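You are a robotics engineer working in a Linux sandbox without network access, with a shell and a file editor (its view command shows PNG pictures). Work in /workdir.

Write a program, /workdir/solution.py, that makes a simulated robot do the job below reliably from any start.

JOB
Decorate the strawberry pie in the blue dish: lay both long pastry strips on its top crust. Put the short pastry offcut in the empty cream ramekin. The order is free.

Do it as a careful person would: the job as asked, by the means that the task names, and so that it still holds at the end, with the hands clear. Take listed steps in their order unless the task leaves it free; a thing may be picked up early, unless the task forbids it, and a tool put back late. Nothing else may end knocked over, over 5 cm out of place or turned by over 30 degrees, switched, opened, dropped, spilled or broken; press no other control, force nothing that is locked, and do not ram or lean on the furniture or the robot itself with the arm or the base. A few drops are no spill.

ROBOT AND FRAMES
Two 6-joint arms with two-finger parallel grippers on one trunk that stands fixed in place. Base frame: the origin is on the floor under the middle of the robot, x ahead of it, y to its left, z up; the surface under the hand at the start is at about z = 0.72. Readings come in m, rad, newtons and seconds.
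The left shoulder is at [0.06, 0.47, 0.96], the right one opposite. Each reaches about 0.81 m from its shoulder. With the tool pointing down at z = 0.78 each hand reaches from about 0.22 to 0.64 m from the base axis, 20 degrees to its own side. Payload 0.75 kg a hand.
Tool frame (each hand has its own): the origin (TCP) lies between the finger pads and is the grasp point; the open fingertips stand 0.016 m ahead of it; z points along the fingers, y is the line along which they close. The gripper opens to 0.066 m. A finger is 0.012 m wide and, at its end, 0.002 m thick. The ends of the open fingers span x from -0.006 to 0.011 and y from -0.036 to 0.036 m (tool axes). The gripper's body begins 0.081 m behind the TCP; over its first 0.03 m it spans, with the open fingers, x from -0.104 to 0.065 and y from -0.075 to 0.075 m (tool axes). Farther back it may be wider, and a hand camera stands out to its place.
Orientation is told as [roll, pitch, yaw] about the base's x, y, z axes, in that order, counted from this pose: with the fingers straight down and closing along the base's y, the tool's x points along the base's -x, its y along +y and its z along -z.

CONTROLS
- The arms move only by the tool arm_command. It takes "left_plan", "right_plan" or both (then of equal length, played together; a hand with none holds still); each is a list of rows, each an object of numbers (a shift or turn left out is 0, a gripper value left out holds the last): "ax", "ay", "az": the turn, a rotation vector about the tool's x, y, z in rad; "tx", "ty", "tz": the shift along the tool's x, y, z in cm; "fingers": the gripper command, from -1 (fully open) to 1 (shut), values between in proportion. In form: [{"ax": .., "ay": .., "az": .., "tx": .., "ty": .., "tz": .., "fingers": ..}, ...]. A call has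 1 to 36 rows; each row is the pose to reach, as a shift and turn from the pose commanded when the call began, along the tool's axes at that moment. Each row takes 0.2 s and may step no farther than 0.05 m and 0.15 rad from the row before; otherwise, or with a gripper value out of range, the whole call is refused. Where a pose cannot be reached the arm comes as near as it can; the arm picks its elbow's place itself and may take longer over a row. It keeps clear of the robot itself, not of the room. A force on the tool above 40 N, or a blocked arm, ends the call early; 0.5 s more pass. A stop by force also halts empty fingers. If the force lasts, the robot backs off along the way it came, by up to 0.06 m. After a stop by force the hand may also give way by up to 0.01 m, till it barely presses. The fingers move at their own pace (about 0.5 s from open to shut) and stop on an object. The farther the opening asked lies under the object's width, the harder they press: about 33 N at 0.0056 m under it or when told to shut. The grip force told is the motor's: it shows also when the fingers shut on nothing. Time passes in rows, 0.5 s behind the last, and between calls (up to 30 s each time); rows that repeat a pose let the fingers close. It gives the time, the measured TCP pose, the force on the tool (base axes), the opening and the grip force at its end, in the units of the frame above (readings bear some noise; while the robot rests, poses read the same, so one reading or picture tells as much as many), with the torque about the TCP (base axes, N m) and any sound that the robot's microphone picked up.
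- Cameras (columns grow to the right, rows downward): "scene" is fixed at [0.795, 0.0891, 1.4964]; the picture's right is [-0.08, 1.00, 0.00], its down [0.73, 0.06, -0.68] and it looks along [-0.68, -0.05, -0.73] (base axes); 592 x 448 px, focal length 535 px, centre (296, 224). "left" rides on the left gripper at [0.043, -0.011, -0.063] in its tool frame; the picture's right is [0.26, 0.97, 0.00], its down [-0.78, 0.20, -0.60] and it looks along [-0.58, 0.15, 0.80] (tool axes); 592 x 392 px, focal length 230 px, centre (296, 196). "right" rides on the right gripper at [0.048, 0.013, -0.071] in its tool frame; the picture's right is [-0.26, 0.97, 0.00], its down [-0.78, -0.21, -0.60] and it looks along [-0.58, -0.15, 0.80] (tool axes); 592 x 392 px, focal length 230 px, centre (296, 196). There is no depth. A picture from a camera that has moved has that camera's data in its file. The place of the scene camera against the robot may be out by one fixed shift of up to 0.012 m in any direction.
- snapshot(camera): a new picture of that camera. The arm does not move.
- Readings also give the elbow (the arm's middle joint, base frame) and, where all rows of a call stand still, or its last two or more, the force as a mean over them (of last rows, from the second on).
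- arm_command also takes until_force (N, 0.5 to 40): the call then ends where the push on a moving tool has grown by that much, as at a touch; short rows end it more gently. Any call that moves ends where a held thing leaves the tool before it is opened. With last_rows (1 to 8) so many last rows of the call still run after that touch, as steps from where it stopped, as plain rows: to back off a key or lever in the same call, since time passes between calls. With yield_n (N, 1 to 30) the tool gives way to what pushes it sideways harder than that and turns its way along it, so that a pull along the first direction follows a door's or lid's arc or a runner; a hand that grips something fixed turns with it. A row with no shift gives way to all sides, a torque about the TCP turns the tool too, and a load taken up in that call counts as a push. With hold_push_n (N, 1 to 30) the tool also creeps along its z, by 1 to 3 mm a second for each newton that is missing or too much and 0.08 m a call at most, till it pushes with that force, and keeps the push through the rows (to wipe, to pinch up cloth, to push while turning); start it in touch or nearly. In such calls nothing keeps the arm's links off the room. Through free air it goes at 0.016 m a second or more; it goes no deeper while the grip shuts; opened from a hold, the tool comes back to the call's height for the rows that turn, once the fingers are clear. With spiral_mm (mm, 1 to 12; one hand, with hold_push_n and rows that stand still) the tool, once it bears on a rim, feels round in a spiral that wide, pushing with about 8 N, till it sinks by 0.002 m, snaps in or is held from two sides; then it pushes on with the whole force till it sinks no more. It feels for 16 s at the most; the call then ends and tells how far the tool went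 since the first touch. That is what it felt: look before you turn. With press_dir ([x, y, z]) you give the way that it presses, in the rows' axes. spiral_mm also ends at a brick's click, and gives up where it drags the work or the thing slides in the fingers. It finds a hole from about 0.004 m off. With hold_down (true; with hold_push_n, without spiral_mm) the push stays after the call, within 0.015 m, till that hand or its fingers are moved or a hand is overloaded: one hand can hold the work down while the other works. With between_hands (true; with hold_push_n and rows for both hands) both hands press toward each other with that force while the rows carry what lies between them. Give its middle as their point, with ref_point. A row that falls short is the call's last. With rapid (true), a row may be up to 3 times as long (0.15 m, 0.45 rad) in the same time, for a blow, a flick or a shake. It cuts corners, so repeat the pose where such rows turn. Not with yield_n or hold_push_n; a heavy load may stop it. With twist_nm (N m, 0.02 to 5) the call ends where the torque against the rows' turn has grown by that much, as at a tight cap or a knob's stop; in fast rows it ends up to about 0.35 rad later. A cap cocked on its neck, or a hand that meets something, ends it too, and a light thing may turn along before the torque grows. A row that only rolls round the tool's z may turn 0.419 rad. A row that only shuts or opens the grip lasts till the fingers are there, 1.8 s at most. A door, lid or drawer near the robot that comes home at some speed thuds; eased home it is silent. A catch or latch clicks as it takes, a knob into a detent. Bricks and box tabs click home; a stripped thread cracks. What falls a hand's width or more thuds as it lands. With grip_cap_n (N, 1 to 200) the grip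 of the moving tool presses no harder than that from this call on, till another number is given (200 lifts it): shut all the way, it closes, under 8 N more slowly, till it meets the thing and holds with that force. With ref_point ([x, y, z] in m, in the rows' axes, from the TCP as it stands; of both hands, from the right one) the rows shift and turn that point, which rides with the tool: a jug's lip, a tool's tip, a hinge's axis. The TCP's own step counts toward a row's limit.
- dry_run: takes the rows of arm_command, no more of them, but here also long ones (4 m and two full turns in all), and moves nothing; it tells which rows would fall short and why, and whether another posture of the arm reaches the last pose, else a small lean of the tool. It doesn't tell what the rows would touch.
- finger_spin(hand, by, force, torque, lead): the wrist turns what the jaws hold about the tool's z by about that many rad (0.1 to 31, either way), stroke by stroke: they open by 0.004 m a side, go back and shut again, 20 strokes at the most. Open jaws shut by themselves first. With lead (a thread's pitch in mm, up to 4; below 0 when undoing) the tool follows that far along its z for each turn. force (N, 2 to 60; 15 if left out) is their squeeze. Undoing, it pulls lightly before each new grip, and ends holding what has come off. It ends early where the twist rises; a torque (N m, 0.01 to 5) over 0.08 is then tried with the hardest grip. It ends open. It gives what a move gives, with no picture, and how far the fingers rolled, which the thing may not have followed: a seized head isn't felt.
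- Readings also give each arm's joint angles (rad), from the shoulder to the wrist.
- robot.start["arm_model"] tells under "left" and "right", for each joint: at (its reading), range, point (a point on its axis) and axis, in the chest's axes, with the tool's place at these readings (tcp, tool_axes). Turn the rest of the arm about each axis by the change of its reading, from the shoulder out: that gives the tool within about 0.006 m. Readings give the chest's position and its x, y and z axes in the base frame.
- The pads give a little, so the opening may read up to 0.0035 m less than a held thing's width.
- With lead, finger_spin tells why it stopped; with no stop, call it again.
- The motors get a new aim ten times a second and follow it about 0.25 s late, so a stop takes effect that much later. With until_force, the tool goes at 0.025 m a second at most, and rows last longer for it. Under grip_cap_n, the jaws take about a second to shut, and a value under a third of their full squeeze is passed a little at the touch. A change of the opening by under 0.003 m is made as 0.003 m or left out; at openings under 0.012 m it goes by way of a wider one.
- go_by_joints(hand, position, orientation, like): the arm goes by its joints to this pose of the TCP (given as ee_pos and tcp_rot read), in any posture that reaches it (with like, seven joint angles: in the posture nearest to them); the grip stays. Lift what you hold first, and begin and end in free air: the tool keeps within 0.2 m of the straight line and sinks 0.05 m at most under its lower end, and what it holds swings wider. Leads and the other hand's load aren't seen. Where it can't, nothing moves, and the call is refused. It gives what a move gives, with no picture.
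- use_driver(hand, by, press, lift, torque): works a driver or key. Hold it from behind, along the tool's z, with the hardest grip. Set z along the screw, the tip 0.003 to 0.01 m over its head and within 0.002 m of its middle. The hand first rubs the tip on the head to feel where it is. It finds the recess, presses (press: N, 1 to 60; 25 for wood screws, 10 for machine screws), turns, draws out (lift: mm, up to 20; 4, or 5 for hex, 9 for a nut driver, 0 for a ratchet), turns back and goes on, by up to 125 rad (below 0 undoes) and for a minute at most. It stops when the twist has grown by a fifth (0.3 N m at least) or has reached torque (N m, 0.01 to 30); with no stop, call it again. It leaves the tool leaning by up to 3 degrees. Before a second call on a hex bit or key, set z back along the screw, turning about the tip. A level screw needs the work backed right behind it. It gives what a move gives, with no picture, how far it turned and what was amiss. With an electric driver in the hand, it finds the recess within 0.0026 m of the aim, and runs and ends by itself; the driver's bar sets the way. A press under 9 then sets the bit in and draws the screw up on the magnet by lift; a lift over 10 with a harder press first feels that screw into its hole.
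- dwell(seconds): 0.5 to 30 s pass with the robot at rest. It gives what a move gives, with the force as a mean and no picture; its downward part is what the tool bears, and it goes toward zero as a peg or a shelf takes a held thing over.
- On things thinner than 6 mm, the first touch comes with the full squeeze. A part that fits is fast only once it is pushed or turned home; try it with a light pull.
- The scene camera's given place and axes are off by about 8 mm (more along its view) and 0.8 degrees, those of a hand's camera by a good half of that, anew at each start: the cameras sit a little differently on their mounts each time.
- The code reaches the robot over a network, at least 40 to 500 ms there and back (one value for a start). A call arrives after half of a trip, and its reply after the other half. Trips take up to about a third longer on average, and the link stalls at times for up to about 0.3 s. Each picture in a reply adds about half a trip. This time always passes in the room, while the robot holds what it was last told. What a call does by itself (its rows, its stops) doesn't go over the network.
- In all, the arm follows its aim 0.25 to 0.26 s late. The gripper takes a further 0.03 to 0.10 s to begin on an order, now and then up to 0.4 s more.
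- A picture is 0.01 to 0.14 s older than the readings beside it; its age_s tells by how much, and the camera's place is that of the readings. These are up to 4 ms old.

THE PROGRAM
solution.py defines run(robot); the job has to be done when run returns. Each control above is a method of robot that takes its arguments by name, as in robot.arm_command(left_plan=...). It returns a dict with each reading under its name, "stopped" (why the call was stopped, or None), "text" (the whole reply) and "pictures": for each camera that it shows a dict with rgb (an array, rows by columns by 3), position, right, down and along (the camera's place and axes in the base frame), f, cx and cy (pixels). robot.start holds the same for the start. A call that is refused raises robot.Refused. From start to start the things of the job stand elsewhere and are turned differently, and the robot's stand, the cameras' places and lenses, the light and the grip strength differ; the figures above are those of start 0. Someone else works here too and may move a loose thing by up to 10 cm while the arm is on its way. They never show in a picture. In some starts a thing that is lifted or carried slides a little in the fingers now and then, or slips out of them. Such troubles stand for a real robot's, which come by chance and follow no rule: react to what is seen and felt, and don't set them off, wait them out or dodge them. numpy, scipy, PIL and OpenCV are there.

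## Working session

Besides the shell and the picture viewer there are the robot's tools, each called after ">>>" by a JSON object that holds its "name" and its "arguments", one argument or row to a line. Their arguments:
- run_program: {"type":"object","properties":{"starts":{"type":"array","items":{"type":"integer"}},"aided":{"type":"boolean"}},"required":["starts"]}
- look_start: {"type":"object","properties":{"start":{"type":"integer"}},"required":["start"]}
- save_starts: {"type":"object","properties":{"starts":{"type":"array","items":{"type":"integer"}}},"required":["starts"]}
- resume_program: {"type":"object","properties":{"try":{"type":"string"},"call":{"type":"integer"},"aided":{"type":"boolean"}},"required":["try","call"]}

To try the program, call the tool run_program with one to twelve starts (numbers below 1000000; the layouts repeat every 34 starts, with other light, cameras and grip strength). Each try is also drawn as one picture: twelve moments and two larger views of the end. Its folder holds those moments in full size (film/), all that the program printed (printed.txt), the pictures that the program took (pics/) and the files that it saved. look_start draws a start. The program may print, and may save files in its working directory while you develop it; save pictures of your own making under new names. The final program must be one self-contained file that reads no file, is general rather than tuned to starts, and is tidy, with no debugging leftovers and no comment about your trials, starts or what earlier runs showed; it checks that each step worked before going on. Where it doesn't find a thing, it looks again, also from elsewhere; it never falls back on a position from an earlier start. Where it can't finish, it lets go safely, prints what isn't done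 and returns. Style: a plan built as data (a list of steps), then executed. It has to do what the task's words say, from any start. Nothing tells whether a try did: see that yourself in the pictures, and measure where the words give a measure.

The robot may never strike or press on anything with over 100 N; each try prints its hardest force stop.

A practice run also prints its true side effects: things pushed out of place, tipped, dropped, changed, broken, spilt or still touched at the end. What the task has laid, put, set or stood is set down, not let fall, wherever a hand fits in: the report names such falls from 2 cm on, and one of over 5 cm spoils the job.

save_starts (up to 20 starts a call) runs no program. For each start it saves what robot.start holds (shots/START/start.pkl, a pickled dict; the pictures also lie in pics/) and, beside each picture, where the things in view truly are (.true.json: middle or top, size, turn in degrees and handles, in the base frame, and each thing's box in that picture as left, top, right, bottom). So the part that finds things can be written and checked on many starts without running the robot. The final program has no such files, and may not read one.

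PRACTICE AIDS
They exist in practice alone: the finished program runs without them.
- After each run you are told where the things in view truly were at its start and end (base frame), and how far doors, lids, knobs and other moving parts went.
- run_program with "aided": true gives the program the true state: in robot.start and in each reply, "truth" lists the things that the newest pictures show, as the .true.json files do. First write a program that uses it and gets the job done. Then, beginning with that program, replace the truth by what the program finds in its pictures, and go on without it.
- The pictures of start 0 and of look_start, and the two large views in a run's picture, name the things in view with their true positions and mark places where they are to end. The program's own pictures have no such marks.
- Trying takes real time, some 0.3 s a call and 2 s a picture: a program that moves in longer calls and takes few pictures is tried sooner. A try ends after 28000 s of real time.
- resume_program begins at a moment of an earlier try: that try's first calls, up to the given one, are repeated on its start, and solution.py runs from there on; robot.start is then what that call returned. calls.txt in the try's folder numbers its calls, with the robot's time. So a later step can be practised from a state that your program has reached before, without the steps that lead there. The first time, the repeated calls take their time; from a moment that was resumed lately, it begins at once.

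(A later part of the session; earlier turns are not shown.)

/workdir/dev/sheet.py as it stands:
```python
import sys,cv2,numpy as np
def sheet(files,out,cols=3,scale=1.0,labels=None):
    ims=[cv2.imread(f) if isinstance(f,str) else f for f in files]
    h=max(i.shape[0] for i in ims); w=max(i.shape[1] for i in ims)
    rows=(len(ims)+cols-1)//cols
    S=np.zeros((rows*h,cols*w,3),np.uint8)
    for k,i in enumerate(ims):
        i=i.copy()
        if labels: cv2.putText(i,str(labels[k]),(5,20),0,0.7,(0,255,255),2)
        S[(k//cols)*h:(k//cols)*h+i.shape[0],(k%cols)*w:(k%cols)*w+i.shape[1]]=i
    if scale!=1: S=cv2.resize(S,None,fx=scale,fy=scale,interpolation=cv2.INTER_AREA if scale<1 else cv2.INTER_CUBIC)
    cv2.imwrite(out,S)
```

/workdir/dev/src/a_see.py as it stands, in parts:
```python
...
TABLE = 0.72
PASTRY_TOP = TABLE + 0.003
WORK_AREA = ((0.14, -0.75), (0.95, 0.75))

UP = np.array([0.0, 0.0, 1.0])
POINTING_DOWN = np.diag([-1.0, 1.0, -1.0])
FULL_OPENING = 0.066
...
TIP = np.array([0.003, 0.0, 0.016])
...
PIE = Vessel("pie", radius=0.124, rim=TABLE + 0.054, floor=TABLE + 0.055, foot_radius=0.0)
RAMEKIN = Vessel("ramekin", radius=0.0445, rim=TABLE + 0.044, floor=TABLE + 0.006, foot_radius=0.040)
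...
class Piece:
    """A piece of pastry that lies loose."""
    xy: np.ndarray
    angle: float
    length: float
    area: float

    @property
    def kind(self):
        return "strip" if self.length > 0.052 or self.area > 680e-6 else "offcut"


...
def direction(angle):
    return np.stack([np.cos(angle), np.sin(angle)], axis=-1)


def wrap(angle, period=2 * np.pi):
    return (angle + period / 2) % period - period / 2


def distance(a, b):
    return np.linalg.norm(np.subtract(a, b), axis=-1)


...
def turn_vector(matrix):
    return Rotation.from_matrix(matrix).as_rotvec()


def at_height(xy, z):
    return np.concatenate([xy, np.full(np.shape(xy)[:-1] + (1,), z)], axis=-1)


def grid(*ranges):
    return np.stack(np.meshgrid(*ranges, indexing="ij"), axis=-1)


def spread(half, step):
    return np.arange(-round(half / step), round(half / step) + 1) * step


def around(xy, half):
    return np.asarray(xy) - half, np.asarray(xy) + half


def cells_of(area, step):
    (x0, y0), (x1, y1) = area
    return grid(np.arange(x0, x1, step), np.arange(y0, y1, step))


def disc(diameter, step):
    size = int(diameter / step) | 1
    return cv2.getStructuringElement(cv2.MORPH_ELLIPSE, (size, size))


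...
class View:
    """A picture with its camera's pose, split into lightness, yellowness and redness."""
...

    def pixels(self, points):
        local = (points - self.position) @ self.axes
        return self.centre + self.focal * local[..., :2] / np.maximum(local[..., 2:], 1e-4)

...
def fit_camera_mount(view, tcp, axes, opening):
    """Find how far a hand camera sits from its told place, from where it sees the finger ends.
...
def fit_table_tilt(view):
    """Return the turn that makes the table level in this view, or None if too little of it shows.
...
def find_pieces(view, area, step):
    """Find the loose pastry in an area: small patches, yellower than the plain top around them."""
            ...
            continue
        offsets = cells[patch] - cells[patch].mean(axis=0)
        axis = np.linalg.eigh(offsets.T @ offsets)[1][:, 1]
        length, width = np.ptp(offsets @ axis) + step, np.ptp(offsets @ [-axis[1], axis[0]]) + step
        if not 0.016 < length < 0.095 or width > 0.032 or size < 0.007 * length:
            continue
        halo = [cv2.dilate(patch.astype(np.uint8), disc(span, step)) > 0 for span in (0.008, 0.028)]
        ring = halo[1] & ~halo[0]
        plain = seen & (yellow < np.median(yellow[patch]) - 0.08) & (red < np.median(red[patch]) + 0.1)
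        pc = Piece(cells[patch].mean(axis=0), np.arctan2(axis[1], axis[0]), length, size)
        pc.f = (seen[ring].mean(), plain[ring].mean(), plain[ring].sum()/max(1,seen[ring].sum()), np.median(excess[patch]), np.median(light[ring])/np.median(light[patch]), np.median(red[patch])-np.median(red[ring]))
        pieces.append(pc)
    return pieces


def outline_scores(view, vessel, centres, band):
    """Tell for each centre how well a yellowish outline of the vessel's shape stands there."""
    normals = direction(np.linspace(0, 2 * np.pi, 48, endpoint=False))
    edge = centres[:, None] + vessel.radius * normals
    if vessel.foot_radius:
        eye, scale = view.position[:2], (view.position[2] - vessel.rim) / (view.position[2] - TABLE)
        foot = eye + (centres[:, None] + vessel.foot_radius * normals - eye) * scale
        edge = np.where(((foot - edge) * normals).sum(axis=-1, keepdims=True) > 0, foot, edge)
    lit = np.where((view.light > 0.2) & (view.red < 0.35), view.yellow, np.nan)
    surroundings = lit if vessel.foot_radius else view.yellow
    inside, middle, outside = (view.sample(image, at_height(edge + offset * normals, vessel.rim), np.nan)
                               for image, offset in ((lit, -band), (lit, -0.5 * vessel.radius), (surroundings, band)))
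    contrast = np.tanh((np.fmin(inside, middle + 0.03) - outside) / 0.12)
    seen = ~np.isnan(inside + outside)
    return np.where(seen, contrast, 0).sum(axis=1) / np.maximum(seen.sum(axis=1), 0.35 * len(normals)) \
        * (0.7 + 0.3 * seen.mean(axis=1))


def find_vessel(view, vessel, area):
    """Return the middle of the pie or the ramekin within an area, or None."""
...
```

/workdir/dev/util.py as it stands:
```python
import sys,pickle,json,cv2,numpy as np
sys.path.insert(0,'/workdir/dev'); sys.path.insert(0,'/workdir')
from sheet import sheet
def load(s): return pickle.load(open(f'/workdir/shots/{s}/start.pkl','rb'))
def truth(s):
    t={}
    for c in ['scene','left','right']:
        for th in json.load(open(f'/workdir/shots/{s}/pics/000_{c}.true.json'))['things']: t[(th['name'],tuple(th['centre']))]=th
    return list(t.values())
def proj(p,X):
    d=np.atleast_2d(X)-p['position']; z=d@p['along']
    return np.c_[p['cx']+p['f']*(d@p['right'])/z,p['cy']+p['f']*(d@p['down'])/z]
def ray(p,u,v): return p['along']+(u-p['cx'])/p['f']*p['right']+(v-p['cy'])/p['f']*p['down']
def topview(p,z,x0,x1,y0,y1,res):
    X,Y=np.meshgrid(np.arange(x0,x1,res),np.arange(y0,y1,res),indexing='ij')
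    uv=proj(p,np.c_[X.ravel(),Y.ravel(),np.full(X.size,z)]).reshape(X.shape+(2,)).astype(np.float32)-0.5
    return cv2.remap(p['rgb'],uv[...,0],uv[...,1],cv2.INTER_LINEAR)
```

View /workdir/dev/view/a.png

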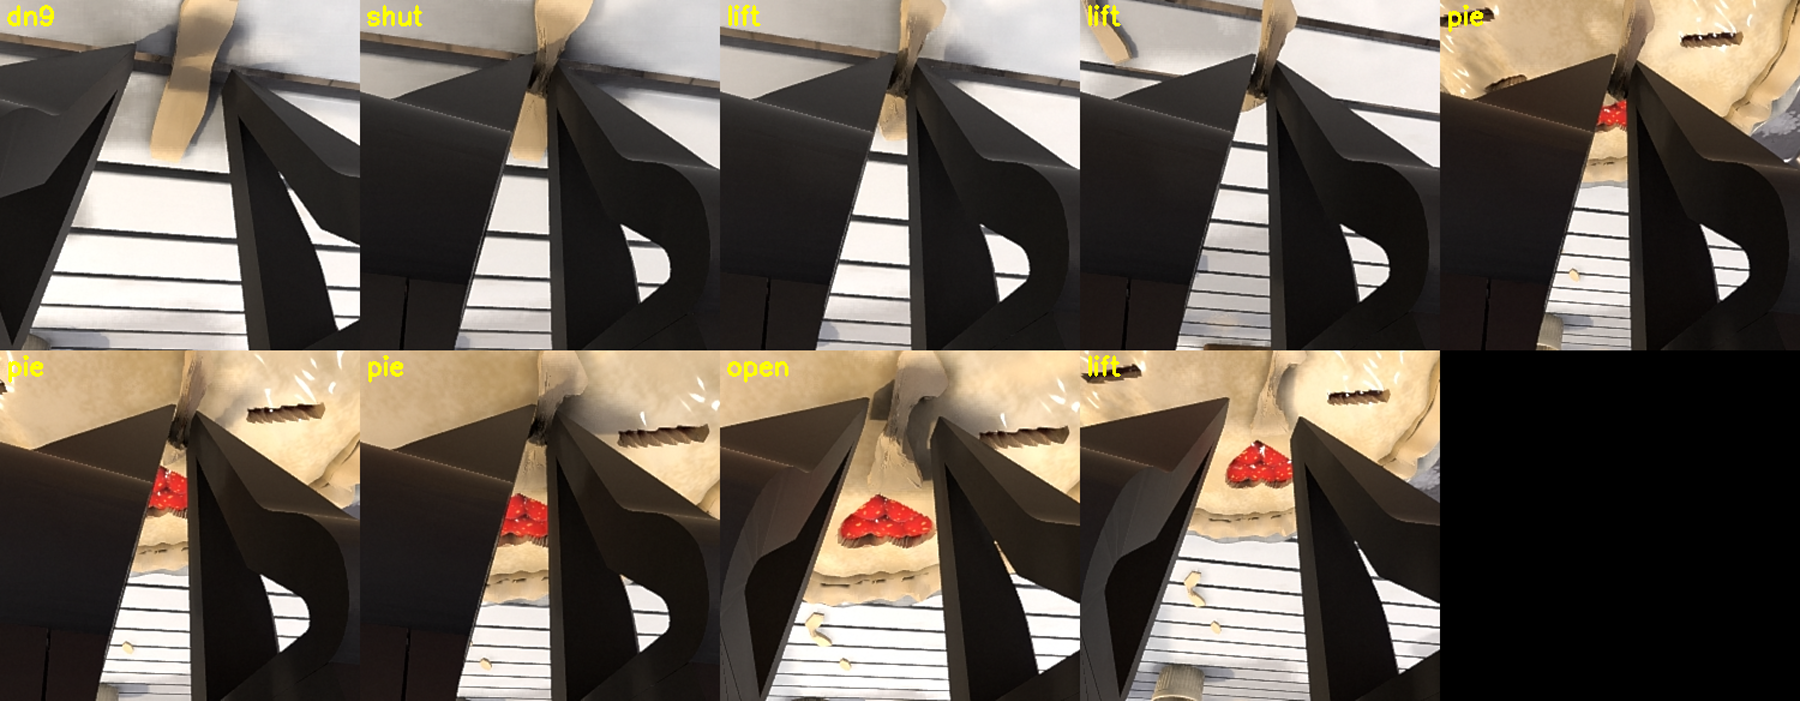

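View /workdir/dev/view/b.png

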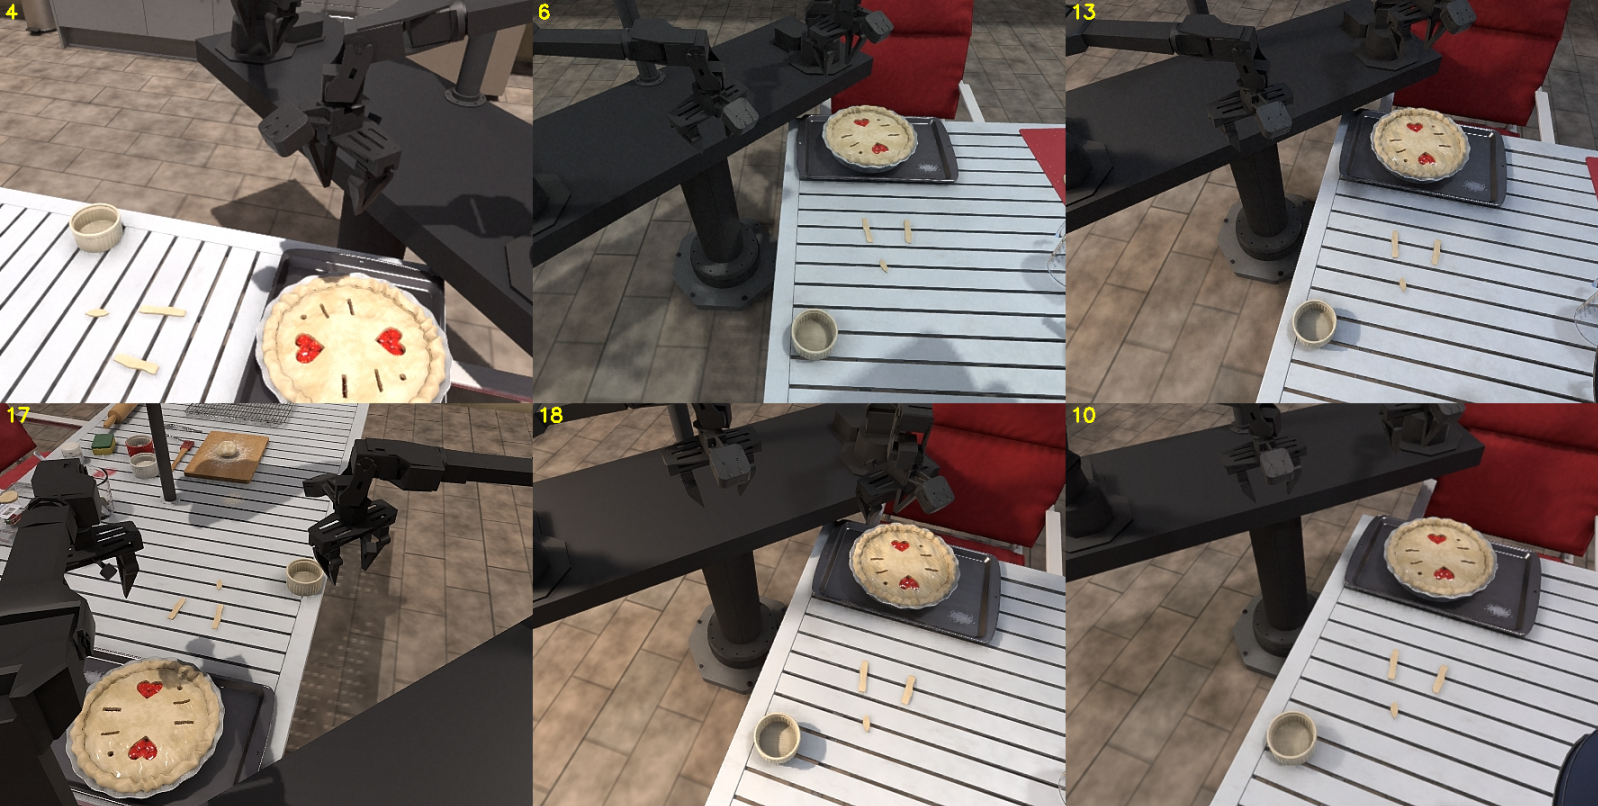

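```bash
cd /workdir && python3 - <<'E'
p='dev/src/a_see.py'; s=open(p).read()
a=s.index("        plain = seen & (yellow < np.median(yellow[patch])"); b=s.index("    return pieces\n")
s=s[:a]+'''        plain = ring & seen & (yellow < np.median(yellow[patch]) - 0.08) & (red < np.median(red[patch]) + 0.1)
        if plain.sum() > max(0.8 * (ring & seen).sum(), 0.3 * ring.sum()) and np.median(excess[patch]) > 0.115:
            on_table = 0.9 < np.median(light[ring]) / np.median(light[patch]) < 1.3
            pieces.append(Piece(cells[patch].mean(axis=0), np.arctan2(axis[1], axis[0]), length, size,
                                clear=on_table and plain.sum() > 0.92 * ring.sum()))
'''+s[b:]
s=s.replace('''    """A piece of pastry that lies loose."""''','''    """A piece of pastry that lies loose; it is clear where bare table was seen all round it."""''')
s=s.replace('''    area: float

    @property''','''    area: float
    clear: bool = True

    @property''')
s=s.replace('''def outline_scores(''','''def find_bare_table(view, near, step):
    """Return the places around a piece of pastry that have 5 cm of bare table on every side."""
    cells = cells_of(around(near, 0.4), step)
    points = at_height(cells, TABLE)
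    light, yellow, red = (view.sample(image, points) for image in (view.light, view.yellow, view.red))
    sample = (abs(distance(cells, near) - 0.04) < 0.015) & (light > 0.16)
    bare = (light > 0.45 * np.median(light[sample])) & (yellow < np.median(yellow[sample]) + 0.06) \\
        & (red < np.median(red[sample]) + 0.06)
    bare = cv2.morphologyEx(bare.astype(np.uint8), cv2.MORPH_CLOSE, disc(0.016, step))
    return cells[cv2.erode(bare, disc(0.1, step), borderValue=0) > 0]


def pastry_at_tips(view, tcp, axes):
    """Tell what share of the space just behind the finger ends shows pastry against the table."""
    points = tcp + grid(np.linspace(0.008, 0.016, 9), spread(0.002, 0.001), [0.015]).reshape(-1, 3) @ axes.T
    table = np.median(view.yellow[view.light > 0.7])
    return np.mean(view.sample(view.yellow, points) > table + 0.1)


def outline_scores(''')
open(p,'w').write(s)
E
cat > dev/src/b_arm.py <<'E'


# ------------------------------------------------------------------------------------- reaching

SHOULDERS = {"left": np.array([0.06, 0.47, 0.96]), "right": np.array([0.06, -0.47, 0.96])}
PARKING = {"left": np.array([0.27, 0.40, 0.97]), "right": np.array([0.27, -0.40, 0.97])}
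PLATFORM_FRONT, PLATFORM_TOP = 0.18, 0.833
EASY_REACH, FULL_REACH = 0.50, 0.592
# In the tool's axes: the wrist, and the outermost corners of the gripper's body.
WRIST = np.array([0.0, 0.0, -0.2])
BODY = np.array([[x, side * y, z] for side in (-1, 1) for x, y, z in (
    (0.03, 0.075, -0.075), (-0.03, 0.075, -0.075), (0.065, 0.025, -0.07), (-0.12, 0.025, -0.081))])
HEADINGS = np.radians(np.arange(0, 360, 10))
LEANS = np.radians(np.arange(-21, 46, 3))


@dataclass(frozen=True)
class Stance:
    """How a hand stands: the fingers close across the heading and lean forward along it."""
    heading: float
    lean: float
    strain: float = 0.0


def tool_axes(heading, lean):
    angles = np.stack(np.broadcast_arrays(np.negative(lean), heading), axis=-1)
    return Rotation.from_euler("yz", angles).as_matrix() @ POINTING_DOWN


def bearing(hand, xy):
    offset = np.asarray(xy)[..., :2] - SHOULDERS[hand][:2]
    return np.arctan2(offset[..., 1], offset[..., 0])


def strain(hand, tip, headings, leans, vessels):
    """Rate how hard stances are at a place: 0 is easy, infinite is out of reach or in collision."""
    axes = tool_axes(headings, leans)
    reach = distance(tip + axes @ (WRIST - TIP), SHOULDERS[hand])
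    roll = abs(wrap(headings - bearing(hand, tip)))
    body = tip + (BODY - TIP) @ axes.transpose(0, 2, 1)
    room = np.minimum(body[..., 2] - TABLE, np.maximum(body[..., 0] - PLATFORM_FRONT, body[..., 2] - PLATFORM_TOP))
    for vessel, xy in vessels.items():
        room = np.minimum(room, np.maximum(distance(body[..., :2], xy) - vessel.radius - 0.015,
                                           body[..., 2] - vessel.rim - 0.013))
    room = room.min(axis=1)
    cost = (np.maximum(reach - EASY_REACH, 0) / 0.04) ** 2 + (leans / 0.35) ** 2 + (roll / 2) ** 2 \
        + (np.maximum(0.03 - room, 0) / 0.01) ** 2
    return np.where((reach < FULL_REACH) & (room > 0.004) & (roll < 2.6), cost, np.inf)


def best_stance(hand, tip, vessels, headings=HEADINGS, penalties=0.0):
    """Choose the easiest stance at a place from among some headings, each with its penalty."""
    index, leans = grid(np.arange(len(headings)), LEANS).reshape(-1, 2).T
    headings, penalties = (np.broadcast_to(values, len(headings))[index.astype(int)] for values in (headings, penalties))
    costs = strain(hand, tip, headings, leans, vessels) + penalties
    best, outward = costs.argmin(), bearing(hand, tip)
    return Stance(outward + wrap(headings[best] - outward), leans[best], costs[best])


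def gripping_stance(hand, piece, vessels):
    """Choose the stance for taking a piece across its width; the short offcut allows some skew."""
    skews = np.radians([-20, -10, 0, 10, 20] if piece.kind == "offcut" else [0])
    headings = np.concatenate([piece.angle + skews, piece.angle + np.pi + skews])
    return best_stance(hand, at_height(piece.xy, TABLE), vessels, headings, np.tile((skews / 0.2) ** 2, 2))


class Setback(Exception):
    """A step did not work, so the table has to be surveyed again."""


class Arm:
    """One arm with its hand and camera. The joints are soft, so every move goes by the readings."""

    def __init__(self, robot, hand):
        self.robot, self.hand = robot, hand
        self.reading = robot.start
        self.error = np.eye(3)
        self.stance = Stance(0.0, 0.0)
        self.home = self.tip
        self.load = None
        self.lost_load = False
        shift, quality = fit_camera_mount(View(robot.start["pictures"][hand]), self.tcp, self.axes, self.opening)
        self.mount = shift if quality > 0.35 else np.zeros(3)
        self.look(robot.start["pictures"][hand])

    @property
    def tcp(self):
        return np.array(self.reading[f"{self.hand}_ee_pos"])

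    @property
    def read_axes(self):
        return Rotation.from_euler("xyz", self.reading[f"{self.hand}_tcp_rot"]).as_matrix() @ POINTING_DOWN

    @property
    def axes(self):
        """The tool's true axes: the read ones, with the error that the camera has shown."""
        return self.read_axes @ self.error

    @property
    def tip(self):
        return self.tcp + self.axes @ TIP

    @property
    def opening(self):
        return self.reading[f"{self.hand}_gripper_width"]

    def look(self, picture=None, level=True):
        """Take a picture, and level both it and the tool's axes by the table where that shows."""
        view = View(picture or self.robot.snapshot(camera=self.hand)["pictures"][self.hand])
        view.position += self.read_axes @ self.mount
        view.swing(self.axes @ self.read_axes.T, self.tcp)
        tilt = fit_table_tilt(view) if level else None
        if tilt is not None:
            error = self.read_axes.T @ tilt @ self.axes
            if np.linalg.norm(turn_vector(error)) < 0.16:
                self.error = error
                view.swing(tilt, self.tcp)
        return view

    def command(self, shift=(0, 0, 0), twist=(0, 0, 0), pace=0.03, opening=None, rest=0):
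        """Shift the aim (base axes) and turn it (tool axes) by at most `pace` in each row."""
        shift = self.read_axes.T @ shift
        count = max(1, np.linalg.norm(shift) / pace, np.linalg.norm(twist) / min(0.14, 5 * pace))
        count = min(int(np.ceil(count)), 36 - rest)
        rows = [dict(zip(("tx", "ty", "tz", "ax", "ay", "az"), (share * np.r_[100 * shift, twist]).tolist()))
                for share in np.r_[np.arange(1, count + 1) / count, np.ones(rest)]]
        if opening is not None:
            rows = [dict(row, fingers=float(1 - 2 * opening / FULL_OPENING)) for row in rows]
        self.reading = self.robot.arm_command(**{f"{self.hand}_plan": rows})
        stopped = self.reading["stopped"] or ""
        self.lost_load |= "left the tool" in stopped
        return stopped

    def move(self, tip, stance=None, within=0.01, pace=0.03, opening=None):
        """Take the finger ends straight to a place, and make up for what the soft joints leave."""
        stance = stance or self.stance
        if abs(stance.heading - self.stance.heading) > 2.4:
            halfway = Stance((stance.heading + self.stance.heading) / 2, (stance.lean + self.stance.lean) / 2)
            self.move((tip + self.tip) / 2, halfway, 0.05, pace, opening)
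        self.stance = stance
        axes = tool_axes(stance.heading, stance.lean)
        for _ in range(4):
            twist = self.error @ turn_vector(self.axes.T @ axes)
            if distance(tip, self.tip) < within and np.linalg.norm(twist) < 0.02 + 2 * within:
                return
            self.command(tip - axes @ TIP - self.tcp, twist, pace, opening)
        if distance(tip, self.tip) > within + 0.02:
            raise Setback(f"the {self.hand} hand did not get to {np.round(tip, 2)}")

    def rise(self, height, pace=0.03):
        """Draw the hand back along its fingers, but no more than upward, to at least that height."""
        gain = height - self.tip[2]
        if gain > 0.015:
            back = min(gain, 0.08) * np.tan(self.stance.lean) * direction(self.stance.heading)
            self.move(at_height(self.tip[:2] - back, height), within=0.015, pace=pace)

    def travel(self, tip, stance, pace=0.03, opening=None):
        """Go to a place over the top of everything that stands on the table."""
        self.rise(TRAVEL_HEIGHT, pace)
        if distance(tip[:2], self.tip[:2]) > 0.04 or abs(stance.heading - self.stance.heading) > 0.3:
            self.move(at_height(tip[:2], max(tip[2], TRAVEL_HEIGHT)), stance, 0.025, pace, opening)
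        self.move(tip, stance, pace=pace, opening=opening)

    def lower(self, xy, height):
        """Creep down over a place, to a height or till the fingers are held up; tell if they were."""
        axes = tool_axes(self.stance.heading, self.stance.lean)
        stalls = 0
        for _ in range(40):
            before = self.tip
            if before[2] < height + 0.001:
                break
            sideways = np.clip(0.5 * (xy - before[:2]), -0.003, 0.003) * (stalls == 0)
            down = np.clip(0.5 * (before[2] - max(height, TABLE + 0.003)), 0.002, 0.008)
            self.command(np.r_[sideways, -down], 0.3 * self.error @ turn_vector(self.axes.T @ axes))
            stalls = stalls + 1 if before[2] - self.tip[2] < 0.0005 else 0
            if stalls >= (2 if self.tip[2] < max(height, TABLE) + 0.008 else 12):
                return True
        return False

    def set_opening(self, opening):
        for _ in range(3):
            self.command(opening=opening, rest=1)
            if abs(self.opening - opening) < 0.0022:
                return
        raise Setback(f"the {self.hand} fingers did not get to their opening")
E
python3 - <<'E'
p='/workdir/dev/src/a_see.py'; s=open(p).read()
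s=s.replace('''    def pixels(self, points):''','''    def swing(self, rotation, pivot):
        self.position = pivot + rotation @ (self.position - pivot)
        self.axes = rotation @ self.axes

    def pixels(self, points):''')
s=s.replace('WORK_AREA = ((0.14, -0.75), (0.95, 0.75))','TRAVEL_HEIGHT = TABLE + 0.15\nWORK_AREA = ((0.14, -0.75), (0.95, 0.75))')
open(p,'w').write(s)
E
cat > dev/src/c_job.py <<'E'


# ---------------------------------------------------------------------------------------- steps

GOALS = {"offcut": RAMEKIN, "strip": PIE}
WANTED = {"offcut": 1, "strip": 2}
PINCH = {"offcut": 0.004, "strip": 0.0055}
APPROACH_OPENING, RELEASE_OPENING = 0.034, 0.02
LANE_OFFSET = 0.02
END = 1


@dataclass(frozen=True)
class Step:
    """One entry of the plan: a method of Job, the hand, and the piece or place that it concerns."""
    action: str
    hand: str
    piece: Piece


@dataclass(frozen=True)
class Load:
    """What a hand holds: the piece as it lay, the stance it was taken in, and how far ahead of
    its middle it is pinched."""
    piece: Piece
    stance: Stance
    offset: float


class Job:
    def __init__(self, robot):
        self.robot = robot
        self.arms = {hand: Arm(robot, hand) for hand in SHOULDERS}
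        self.scene = View(robot.start["pictures"]["scene"])
        self.vessels = {}
        self.loose = []
        self.laid = dict.fromkeys(WANTED, 0)
        self.misses = dict.fromkeys(WANTED, 0)
        self.lane_heading = None

    # ---- surveying

    def take_in(self, view):
        """Add to the map what a view shows and the map still lacks."""
        for vessel in (PIE, RAMEKIN):
            if vessel not in self.vessels:
                xy = find_vessel(view, vessel, WORK_AREA)
                if xy is not None:
                    self.vessels[vessel] = xy
        for piece in find_pieces(view, WORK_AREA, 0.0015):
            apart = all(distance(piece.xy, xy) > vessel.radius + 0.01 for vessel, xy in self.vessels.items())
            if piece.clear and apart and all(distance(piece.xy, other.xy) > 0.06 for other in self.loose):
                self.loose.append(piece)

    def map_is_complete(self):
        return len(self.vessels) == 2 and len(self.loose) + sum(self.laid.values()) >= sum(WANTED.values())

    def survey(self):
        for arm in self.arms.values():
            arm.travel(arm.home, Stance(0.0, 0.0), opening=FULL_OPENING)
        self.scene = View(self.robot.snapshot(camera="scene")["pictures"]["scene"])
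        self.vessels, self.loose = {}, []
        self.take_in(self.scene)

    # ---- planning

    def route(self, piece):
        """Return the easiest steps that take a piece to its goal, or none if there is no way."""
        goal = GOALS[piece.kind]
        if goal not in self.vessels:
            return []
        taking = {hand: gripping_stance(hand, piece, self.vessels).strain for hand in self.arms}
        laying = {hand: best_stance(hand, at_height(self.vessels[goal], goal.floor), self.vessels).strain
                  for hand in self.arms}
        hand = min(self.arms, key=lambda hand: taking[hand] + laying[hand])
        if np.isfinite(taking[hand] + laying[hand]):
            return [Step("pick_up", hand, piece), Step("lay_in_goal", hand, piece)]
        giver, taker = min(taking, key=taking.get), min(laying, key=laying.get)
        passed = self.passing_place(piece, giver, taker) if np.isfinite(taking[giver] + laying[taker]) else None
        if passed is None:
            return []
        return [Step("pick_up", giver, piece), Step("lay_on_table", giver, passed),
                Step("pick_up", taker, passed), Step("lay_in_goal", taker, passed)]

    def passing_place(self, piece, giver, taker):
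        """Find how to lay a piece on the bare table so that both hands reach it."""
        spots = find_bare_table(self.scene, piece.xy, 0.004)
        farther = np.maximum(*(distance(spots, shoulder[:2]) for shoulder in SHOULDERS.values()))
        options = [replace(piece, xy=xy, angle=angle)
                   for xy in spots[np.argsort(farther)[:120:6]] for angle in HEADINGS[:len(HEADINGS) // 2]]
        costs = [best_stance(giver, at_height(option.xy, TABLE), self.vessels, [option.angle, option.angle + np.pi]).strain
                 + gripping_stance(taker, option, self.vessels).strain for option in options]
        return options[np.argmin(costs)] if np.isfinite(costs).any() else None

    def plan(self):
        return [step for piece in sorted(self.loose, key=lambda piece: piece.area) for step in self.route(piece)]

    # ---- acting

    def execute(self, step):
        print(f"{step.action}: {step.piece.kind}, {step.hand} hand")
        for hand, other in self.arms.items():
            if hand != step.hand:
                other.travel(PARKING[hand], Stance(0.0, 0.0))
        getattr(self, step.action)(self.arms[step.hand], step.piece)

    def see_piece(self, arm, piece, half, level=True):
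        """Look for a piece near where it was last seen."""
        found = [other for other in find_pieces(arm.look(level=level), around(piece.xy, half + 0.06), 0.0007)
                 if distance(other.xy, piece.xy) < half and 0.6 < other.area / piece.area < 1.6]
        return min(found, key=lambda other: distance(other.xy, piece.xy), default=None)

    def pick_up(self, arm, piece):
        for height, half in ((0.11, 0.14), (0.04, 0.03)):
            stance = gripping_stance(arm.hand, piece, self.vessels)
            if not np.isfinite(stance.strain):
                raise Setback("the piece is out of reach")
            back = (height * np.tan(stance.lean) + 0.01) * direction(stance.heading)
            arm.travel(at_height(piece.xy - back, TABLE + height), stance, opening=APPROACH_OPENING) if height > 0.1 else \
                arm.move(at_height(piece.xy - back, TABLE + height), stance, 0.005)
            seen = self.see_piece(arm, piece, half)
            print("  seen", seen, stance)
            if seen is None:
                raise Setback("the piece is not where it was")
            piece = seen
        offset = END * max(0.0, piece.length / 2 - 0.014) if piece.kind == "strip" else 0.0
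        spot = piece.xy + offset * direction(stance.heading)
        arm.move(at_height(spot, TABLE + 0.018), within=0.005, pace=0.015)
        self.see_piece(arm, piece, 0.03, False)
        if not arm.lower(spot, TABLE - 0.01):
            raise Setback("the fingers did not find the table")
        print("  touch", arm.tip, spot)
        arm.command(0.008 * UP)
        arm.look(level=False)
        arm.set_opening(PINCH[piece.kind])
        arm.look(level=False)
        arm.load, arm.lost_load = Load(piece, stance, offset), False
        arm.rise(TRAVEL_HEIGHT, 0.01)
        held = pastry_at_tips(arm.look(), arm.tcp, arm.axes)
        print("  held", held, arm.opening)
        if held < 0.3:
            arm.load = None
            raise Setback("the piece did not come up")

    def lay_in_goal(self, arm, piece):
        vessel = GOALS[piece.kind]
        xy = self.vessels[vessel]
        for height in (TRAVEL_HEIGHT, TRAVEL_HEIGHT if vessel is PIE else vessel.rim + 0.035):
            if vessel is PIE and self.lane_heading is not None:
                headings = self.lane_heading + np.array([0, np.pi])
            else:
                headings = HEADINGS
            stance = best_stance(arm.hand, at_height(xy, vessel.floor), self.vessels, headings,
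                                 (wrap(headings - arm.stance.heading) / 1.5) ** 2)
            arm.move(at_height(xy, height), stance, 0.008, 0.02)
            xy = find_vessel(arm.look(level=vessel is not PIE), vessel, around(xy, 0.14))
            print("  vessel", xy, stance, arm.lost_load)
            if xy is None:
                raise Setback(f"the {vessel.name} is not where it was")
        if vessel is PIE:
            if self.lane_heading is None:
                self.lane_heading = stance.heading
            xy = xy + LANE_OFFSET * (-1) ** self.laid["strip"] * direction(self.lane_heading + np.pi / 2)
        self.set_down(arm, xy, vessel.floor)
        self.laid[piece.kind] += 1

    def lay_on_table(self, arm, piece):
        stance = best_stance(arm.hand, at_height(piece.xy, TABLE), self.vessels, [piece.angle, piece.angle + np.pi])
        arm.travel(at_height(piece.xy, TRAVEL_HEIGHT), stance, 0.02)
        self.set_down(arm, piece.xy, TABLE)

    def set_down(self, arm, xy, floor):
        ahead = direction(arm.stance.heading)
        offset = arm.load.offset
        spot = xy + offset * ahead
        if offset:
            hanging = abs(offset) + arm.load.piece.length / 2
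            run = hanging - 0.015
            arm.move(at_height(spot - np.sign(offset) * run * ahead, floor + hanging + 0.005), within=0.005, pace=0.01)
            arm.look(level=False)
            arm.command(at_height(spot, floor + 0.014) - arm.tip, pace=0.005)
        else:
            arm.move(at_height(spot, floor + 0.025), within=0.005, pace=0.01)
        arm.lower(spot, floor + 0.005 + 0.005 * abs(np.sin(arm.stance.lean)))
        print("  down", arm.tip, spot, arm.lost_load)
        arm.look(level=False)
        arm.set_opening(RELEASE_OPENING)
        arm.load = None
        arm.look(level=False)
        arm.move(arm.tip + 0.06 * UP, pace=0.01)
        arm.look(level=False)


def run(robot):
    job = Job(robot)
    for _ in range(3):
        try:
            job.survey()
            plan = job.plan()
            if not plan:
                break
            for step in plan:
                job.execute(step)
        except Setback as setback:
            print("setback:", setback)
    print(job.laid)
E
cat > dev/src/z_dev.py <<'E'


# ---- development recorder
import pickle as _pickle, time as _time, traceback as _tb
np.set_printoptions(precision=4, suppress=True)
class _Rec:
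    def __init__(s, r): s.r = r; s.start = r.start; s.Refused = r.Refused; s.log = [("start", None, r.start)]
    def __getattr__(s, n):
        def f(**k):
            r = getattr(s.r, n)(**k)
            tag = "/".join(fr.name for fr in _tb.extract_stack()[:-1] if fr.name not in ("<module>", "run", "execute", "f", "command", "look"))
            s.log.append((n, dict(k, tag=tag), r))
            if r.get("stopped"): print("  STOP", len(s.log) - 1, tag.split("/")[-3:], r["stopped"])
            return r
        return f
_run = run
def run(robot):
    rec = _Rec(robot); t = _time.time()
    try: _run(rec)
    finally:
        print("calls", len(rec.log), "real", round(_time.time() - t)); _pickle.dump(rec.log, open("log.pkl", "wb"))
E
cat > dev/build.sh <<'E'
#!/bin/bash
cd /workdir/dev/src
cat a_see.py b_arm.py c_job.py > ../core.py
if [ "$1" = final ]; then cp ../core.py /workdir/solution.py; else cat ../core.py z_dev.py > /workdir/solution.py; fi
python3 -m py_compile /workdir/solution.py && wc -l /workdir/solution.py; rm -rf /workdir/__pycache__
E
chmod +x dev/build.sh && dev/build.sh
cat > dev/t_plan.py <<'E'
import sys,time; sys.path.insert(0,'dev')
from util import *
from core import *
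np.set_printoptions(precision=3,suppress=True,linewidth=170)
class Rb: pass
for s in (map(int,sys.argv[1:]) if sys.argv[1:] else range(34)):
    r=Rb(); r.start=load(s); t0=time.time(); j=Job(r); j.take_in(j.scene); out=f'{s:2d} {j.map_is_complete()}'
    for st in j.plan():
        if st.action=='pick_up': k=gripping_stance(st.hand,st.piece,j.vessels)
        elif st.action=='lay_in_goal':
            g=GOALS[st.piece.kind]; k=best_stance(st.hand,at_height(j.vessels[g],g.floor),j.vessels)
        else: k=best_stance(st.hand,at_height(st.piece.xy,TABLE),j.vessels,[st.piece.angle,st.piece.angle+np.pi]); out+=f' @{st.piece.xy}'
        out+=f' |{st.action[:1]}{st.hand[0].upper()} {np.degrees(k.heading):.0f} {np.degrees(k.lean):.0f} c{k.strain:.1f}'
    print(out,'%.1fs'%(time.time()-t0))
E
python3 dev/t_plan.py
```

```text
711 /workdir/solution.py
 0 True |pR 110 3 c0.3 |lR 0 -12 c0.6 |pL -93 21 c1.9 |lL -30 0 c0.0 |pL -81 6 c0.1 |lL -30 0 c0.0 1.3s
 1 True |pR 112 3 c0.4 |lR 30 0 c0.0 |pL -94 24 c3.1 |lL -30 0 c0.0 |pL -81 9 c0.4 |lL -30 0 c0.0 1.3s
 2 True |pR 109 0 c0.3 |lR 30 0 c0.0 |pL -94 21 c2.5 |lL -30 0 c0.0 |pL -82 9 c0.3 |lL -30 0 c0.0 1.1s
 3 True |pR 107 3 c0.3 |lR 50 0 c0.0 |pL -94 24 c2.6 |lL -30 0 c0.0 |pL -82 9 c0.3 |lL -30 0 c0.0 1.2s
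 4 True |pL -29 45 c11.8 @[0.394 0.06 ] |lL -110 9 c0.6 |pR 70 27 c2.6 |lR 30 36 c4.4 |pL -49 33 c4.5 |lL -20 0 c0.0 |pL -37 27 c2.6 |lL -20 0 c0.0 1.3s
 5 True |pR 105 3 c1.5 |lR 60 0 c0.0 |pL -94 9 c0.5 |lL -20 0 c0.0 |pL -83 0 c0.1 |lL -20 0 c0.0 1.4s
 6 True |pL -28 42 c9.6 @[0.41  0.063] |lL -110 9 c0.8 |pR 70 30 c3.1 |lR 30 39 c6.6 |pL -49 33 c4.2 |lL -20 0 c0.0 |pL -37 24 c2.2 |lL -20 0 c0.0 1.6s
 7 True |pR 106 6 c0.4 |lR -0 -9 c0.4 |pL -93 18 c1.6 |lL -20 0 c0.0 |pL -81 3 c0.1 |lL -20 0 c0.0 1.2s
 8 True |pR 67 -6 c0.3 |lR 0 -21 c1.5 |pR 54 0 c0.0 |lR 40 27 c2.7 |pR 41 0 c0.0 |lR 40 27 c2.7 1.4s
 9 True |pR 104 6 c0.4 |lR 40 0 c0.0 |pL -94 21 c2.0 |lL -20 0 c0.0 |pL -82 6 c0.2 |lL -20 0 c0.0 1.1s
10 True |pL -37 42 c10.0 |lL -20 0 c0.0 1.1s
11 True |pR 109 3 c0.3 |lR -0 -9 c0.5 |pL -93 21 c2.3 |lL -30 0 c0.0 |pL -82 9 c0.3 |lL -30 0 c0.0 1.2s
12 True |pR 104 0 c0.2 |lR 40 0 c0.0 |pL -95 18 c1.6 |lL -20 0 c0.0 |pL -83 3 c0.1 |lL -20 0 c0.0 1.1s
13 True |pL -28 39 c8.1 @[0.38  0.059] |lL -110 6 c0.4 |pR 70 24 c2.3 |lR 30 33 c3.7 |pL -49 30 c3.3 |lL -20 0 c0.0 |pL -37 24 c1.8 |lL -20 0 c0.0 1.4s
14 True |pR 106 0 c0.4 |lR 40 0 c0.0 |pL -93 24 c2.7 |lL -20 0 c0.0 |pL -82 9 c0.3 |lL -20 0 c0.0 1.2s
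15 True |pR 109 0 c0.4 |lR 40 0 c0.0 |pL -93 21 c2.4 |lL -20 0 c0.0 |pL -81 9 c0.3 |lL -20 0 c0.0 1.3s
16 True |pR 109 15 c1.6 |lR 0 -18 c1.4 |pL -94 9 c0.7 |lL -10 0 c0.0 |pL -82 0 c0.1 |lL -10 0 c0.0 1.2s
17 True |pL -26 45 c11.5 @[0.409 0.063] |lL -110 9 c0.8 |pR 70 30 c3.1 |lR 40 30 c2.8 |pL -37 27 c2.5 |lL -20 0 c0.0 |pL -49 33 c4.5 |lL -20 0 c0.0 1.5s
18 True |pL -28 42 c10.2 @[0.406 0.064] |lL -110 9 c0.7 |pR 70 30 c3.1 |lR 30 36 c5.0 |pL -50 33 c4.5 |lL -20 0 c0.0 |pL -37 27 c2.3 |lL -20 0 c0.0 1.5s
19 True |pR 107 6 c0.5 |lR 50 0 c0.0 |pL -93 21 c2.5 |lL -20 0 c0.0 |pL -82 9 c0.3 |lL -20 0 c0.0 1.2s
20 True |pR 104 3 c0.3 |lR 50 0 c0.0 |pL -93 24 c3.0 |lL -30 0 c0.0 |pL -82 9 c0.4 |lL -30 0 c0.0 1.1s
21 True |pR 108 6 c0.4 |lR 40 0 c0.0 |pL -82 3 c0.1 |lL -20 0 c0.0 |pL -94 18 c1.7 |lL -20 0 c0.0 1.2s
22 True |pR 103 18 c1.5 |lR 50 0 c0.0 |pL -95 0 c0.2 |lL -10 0 c0.0 |pL -83 0 c0.1 |lL -10 0 c0.0 1.2s
23 True |pR 105 0 c0.2 |lR 50 0 c0.0 |pL -95 18 c1.7 |lL -30 0 c0.0 |pL -83 6 c0.1 |lL -30 0 c0.0 1.3s
24 True |pR 111 0 c0.3 |lR 0 -18 c1.2 |pL -94 21 c1.9 |lL -20 0 c0.0 |pL -81 6 c0.1 |lL -20 0 c0.0 1.1s
25 True |pR 103 27 c4.7 |lR 50 0 c0.0 |pL -94 9 c0.6 |lL -10 0 c0.0 |pL -80 0 c0.1 |lL -10 0 c0.0 1.4s
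26 True |pR 111 18 c3.6 |lR 40 0 c0.0 |pL -95 6 c0.4 |lL -10 0 c0.0 |pL -83 0 c0.1 |lL -10 0 c0.0 1.2s
27 True |pR 105 0 c0.2 |lR 0 -21 c1.3 |pL -82 3 c0.1 |lL -30 0 c0.0 |pL -94 18 c1.4 |lL -30 0 c0.0 1.1s
28 True |pR 109 3 c0.3 |lR 50 0 c0.0 |pL -94 24 c2.7 |lL -20 0 c0.0 |pL -82 9 c0.3 |lL -20 0 c0.0 1.2s
29 True |pR 106 9 c0.6 |lR 50 0 c0.0 |pL -94 21 c2.4 |lL -20 0 c0.0 |pL -82 6 c0.2 |lL -20 0 c0.0 1.2s
30 True |pR 105 6 c0.3 |lR 0 -21 c1.4 |pL -81 3 c0.1 |lL -20 0 c0.0 |pL -95 18 c1.5 |lL -20 0 c0.0 1.4s
31 True |pR 107 3 c1.9 |lR 50 0 c0.0 |pL -94 15 c1.1 |lL -20 0 c0.0 |pL -82 0 c0.1 |lL -20 0 c0.0 1.1s
32 True |pR 110 12 c1.1 |lR -0 -9 c0.5 |pL -94 12 c0.8 |lL -20 0 c0.0 |pL -82 0 c0.1 |lL -20 0 c0.0 1.1s
33 True |pR 106 9 c0.5 |lR 30 0 c0.0 |pL -94 24 c2.7 |lL -20 0 c0.0 |pL -81 9 c0.3 |lL -20 0 c0.0 1.3s
```

```bash
cd /workdir && cat > dev/t_bare.py <<'E'
import sys,time; sys.path.insert(0,'dev')
from util import *
from core import *
class Rb: pass
ims=[]; ss=[4,6,13,17,18]
for s in ss:
    r=Rb(); r.start=load(s); j=Job(r); j.take_in(j.scene); pc=min(j.loose,key=lambda p:p.area)
    im=topview(r.start['pictures']['scene'],0.72,0.2,0.9,-0.3,0.4,0.002)[...,::-1].copy()
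    for x,y in find_bare_table(j.scene,pc.xy,0.004):
        u,v=int((y+0.3)/0.002),int((x-0.2)/0.002)
        if 0<=u<350 and 0<=v<350: im[v,u]=(0,160,0)
    p=j.passing_place(pc,'left','right'); cv2.circle(im,(int((p.xy[1]+.3)/.002),int((p.xy[0]-.2)/.002)),4,(0,0,255),-1)
    ims.append(im); print(s,[(t['name'],t['centre']) for t in truth(s) if t['name'] in('ramekin','pastry offcut')])
sheet(ims,'dev/view/a.png',5,1,ss)
E
python3 dev/t_bare.py
```

```text
4 [('pastry offcut', [0.671, 0.077, 0.722]), ('ramekin', [0.615, -0.098, 0.743])]
6 [('pastry offcut', [0.671, 0.077, 0.722]), ('ramekin', [0.684, -0.159, 0.743])]
13 [('pastry offcut', [0.671, 0.077, 0.722]), ('ramekin', [0.647, -0.142, 0.743])]
17 [('pastry offcut', [0.671, 0.077, 0.722]), ('ramekin', [0.57, -0.103, 0.743])]
18 [('pastry offcut', [0.671, 0.077, 0.722]), ('ramekin', [0.624, -0.102, 0.743])]
```

View /workdir/dev/view/a.png

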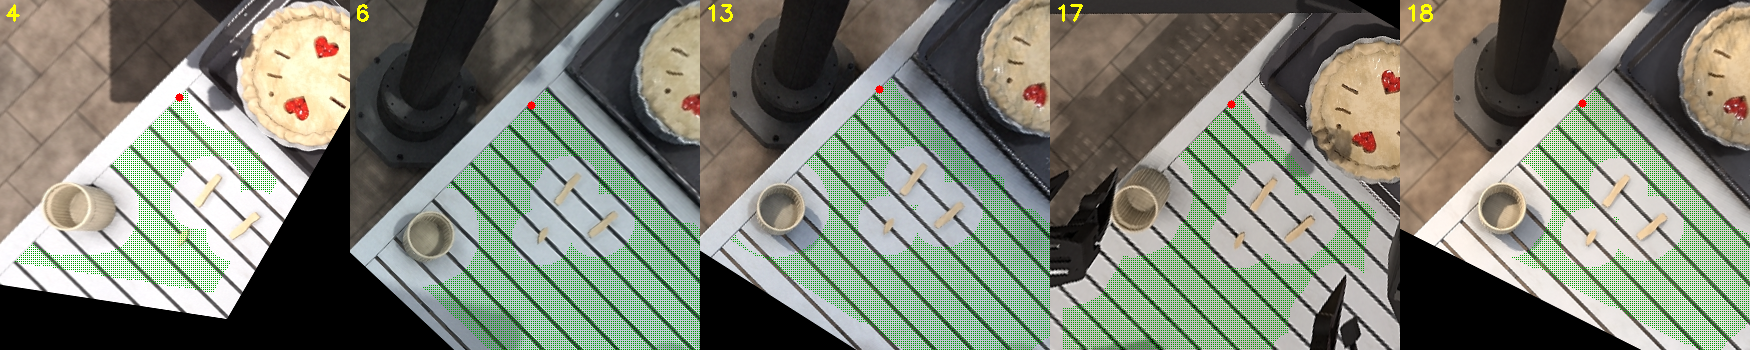

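>>> {"name": "run_program", "arguments": {
  "starts": [0,1],
  "aided": true
}}

```text
start 0: the program ran to its end; ended at 146 s after 127 calls; force stops 0; side effects: none; picture: runs/006_start0/film.png
truly, at the start (base frame, m): pastry offcut middle [0.379, -0.07, 0.722]; ramekin middle [0.255, -0.263, 0.743], turned -52.0 degrees; pastry strip middle [0.349, 0.028, 0.722]; strawberry pie middle [0.372, 0.337, 0.753]; pastry strip middle [0.449, 0.035, 0.722]; pie dish middle [0.372, 0.334, 0.751], turned 0.0 degrees; baking sheet middle [0.39, 0.33, 0.729], turned 0.0 degrees
truly, at the end (base frame, m): pastry offcut middle [0.256, -0.311, 0.732]; ramekin middle [0.262, -0.32, 0.743], turned -46.0 degrees; pastry strip middle [0.356, 0.343, 0.782]; strawberry pie middle [0.372, 0.337, 0.753]; pastry strip middle [0.415, 0.193, 0.756]; pie dish middle [0.372, 0.334, 0.751], turned 0.0 degrees; baking sheet middle [0.39, 0.33, 0.729], turned 0.0 degrees
73] Stance(heading=np.float64(0.5235987755982987), lean=np.float64(-0.2617993877991494), strain=np.float64(1.6585024061356854)) False
  vessel [ 0.2572 -0.311 ] Stance(heading=np.float64(2.220446049250313e-16), lean=np.float64(-0.20943951023931956), strain=np.float64(0.667432725015225)) False
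  down [ 0.2553 -0.3132  0.7313] [ 0.2572 -0.311 ] False
pick_up: strip, left hand
  seen Piece(xy=array([0.4502, 0.0326]), angle=np.float64(1.4800735913755605), length=np.float64(0.07237713805128208), area=np.float64(0.0011274899999999999), clear=np.True_) Stance(heading=np.float64(-1.6293987492523605), lean=np.float64(0.3665191429188092), strain=np.float64(1.8745309629244096))
  seen Piece(xy=array([0.4507, 0.0337]), angle=np.float64(1.4773756501405322), length=np.float64(0.0723110526930075), area=np.float64(0.00110103), clear=np.True_) Stance(heading=np.float64(-1.6615190622142313), lean=np.float64(0.3665191429188092), strain=np.float64(2.228060966769763))
  touch [0.4492 0.0109 0.7219] [0.4487 0.0117]
  held 0.8888888888888888 0.0061
lay_in_goal: strip, left hand
  vessel [0.3732 0.335 ] Stance(heading=np.float64(-1.2217304763960293), lean=np.float64(0.0), strain=np.float64(0.23854394256371203)) False
  vessel [0.3725 0.3378] Stance(heading=np.float64(-0.8726646259971645), lean=np.float64(0.0), strain=np.float64(0.10836256934925048)) False
  down [0.4034 0.3318 0.7803] [0.4021 0.3336] False
pick_up: strip, left hand
  seen Piece(xy=array([0.3519, 0.0355]), angle=np.float64(1.6957450581562095), length=np.float64(0.07641187121490212), area=np.float64(0.00111279), clear=np.True_) Stance(heading=np.float64(-1.4071444060542635), lean=np.float64(0.10471975511965978), strain=np.float64(0.14892128680551078))
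  seen Piece(xy=array([0.3519, 0.0358]), angle=np.float64(1.6914046553159472), length=np.float64(0.07684569032630649), area=np.float64(0.0011025), clear=np.True_) Stance(heading=np.float64(-1.445847595433583), lean=np.float64(0.10471975511965978), strain=np.float64(0.17177668986620023))
  touch [0.3552 0.009  0.7205] [0.355  0.0116]
  held 0.9111111111111111 0.0061
lay_in_goal: strip, left hand
  vessel [0.3754 0.334 ] Stance(heading=np.float64(-0.8726646259971647), lean=np.float64(0.0), strain=np.float64(0.19270982456487737)) False
  vessel [0.3767 0.3334] Stance(heading=np.float64(-0.8726646259971644), lean=np.float64(0.0), strain=np.float64(0.054169264486549504)) False
  down [0.3766 0.3011 0.7808] [0.3771 0.3018] False
{'offcut': 1, 'strip': 2}
calls 128 real 484

start 1: the program ran to its end; ended at 194 s after 138 calls; force stops 0; side effects: none; picture: runs/006_start1/film.png
truly, at the start (base frame, m): pastry offcut middle [0.379, -0.07, 0.722]; ramekin middle [0.327, -0.271, 0.743], turned -156.0 degrees; pastry strip middle [0.349, 0.028, 0.722]; strawberry pie middle [0.372, 0.337, 0.753]; pastry strip middle [0.449, 0.035, 0.722]; pie dish middle [0.372, 0.334, 0.751], turned 0.0 degrees; baking sheet middle [0.39, 0.33, 0.729], turned 0.0 degrees
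truly, at the end (base frame, m): pastry offcut middle [0.322, -0.275, 0.731]; ramekin middle [0.327, -0.271, 0.743], turned -156.0 degrees; pastry strip middle [0.356, 0.371, 0.779]; strawberry pie middle [0.372, 0.337, 0.753]; pastry strip middle [0.456, 0.072, 0.724]; baking sheet middle [0.39, 0.33, 0.729], turned 0.0 degrees; pie dish middle [0.372, 0.334, 0.751], turned 0.0 degrees; glass measuring jug middle [0.8, -0.05, 0.779], turned -90.0 degrees
627583621557974), lean=np.float64(0.3665191429188092), strain=np.float64(2.2856965421720497))
  touch [0.4508 0.0053 0.7236] [0.4503 0.0074]
  held 0.0 0.0059
setback: the piece did not come up
pick_up: strip, left hand
  seen Piece(xy=array([0.3499, 0.0317]), angle=np.float64(1.7273401566298903), length=np.float64(0.07759487620206004), area=np.float64(0.0011534599999999998), clear=np.False_) Stance(heading=np.float64(-1.4181397596386665), lean=np.float64(0.15707963267948966), strain=np.float64(0.43588531902907374))
  seen Piece(xy=array([0.3508, 0.0316]), angle=np.float64(1.7301216596904017), length=np.float64(0.07839060726550431), area=np.float64(0.0011647299999999999), clear=np.True_) Stance(heading=np.float64(-1.414252496959902), lean=np.float64(0.10471975511965978), strain=np.float64(0.178966442260657))
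  touch [0.3547 0.0062 0.7212] [0.3547 0.0067]
  held 1.0 0.005
lay_in_goal: strip, left hand
  vessel [0.3784 0.3258] Stance(heading=np.float64(-1.0471975511965963), lean=np.float64(0.0), strain=np.float64(0.1496340239630775)) False
  vessel [0.3749 0.333 ] Stance(heading=np.float64(-0.8726646259971658), lean=np.float64(0.0), strain=np.float64(0.06359778318893236)) False
  down [0.4073 0.3261 0.7793] [0.4065 0.3266] False
pick_up: strip, left hand
  seen Piece(xy=array([0.4626, 0.0739]), angle=np.float64(1.2997125609129332), length=np.float64(0.0818602218888916), area=np.float64(0.0012651799999999999), clear=np.True_) Stance(heading=np.float64(-1.8504906455270802), lean=np.float64(0.3141592653589793), strain=np.float64(2.973620405020151))
  seen Piece(xy=array([0.4631, 0.0735]), angle=np.float64(1.3063653866029166), length=np.float64(0.0825391543227058), area=np.float64(0.00128674), clear=np.True_) Stance(heading=np.float64(-1.8418800926768586), lean=np.float64(0.2617993877991494), strain=np.float64(1.943043586920744))
  touch [0.4582 0.0456 0.7232] [0.4558 0.0472]
  held 0.0 0.0059
setback: the piece did not come up
pick_up: strip, left hand
  seen Piece(xy=array([0.4595, 0.0767]), angle=np.float64(1.1856414140927019), length=np.float64(0.09271269638071508), area=np.float64(0.0012347999999999999), clear=np.True_) Stance(heading=np.float64(-1.9656908054499973), lean=np.float64(0.2617993877991494), strain=np.float64(3.199066379267847))
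  seen None Stance(heading=np.float64(-1.9559512394970917), lean=np.float64(0.20943951023931956), strain=np.float64(2.067237515791967))
setback: the piece is not where it was
{'offcut': 1, 'strip': 1}
calls 139 real 640
```

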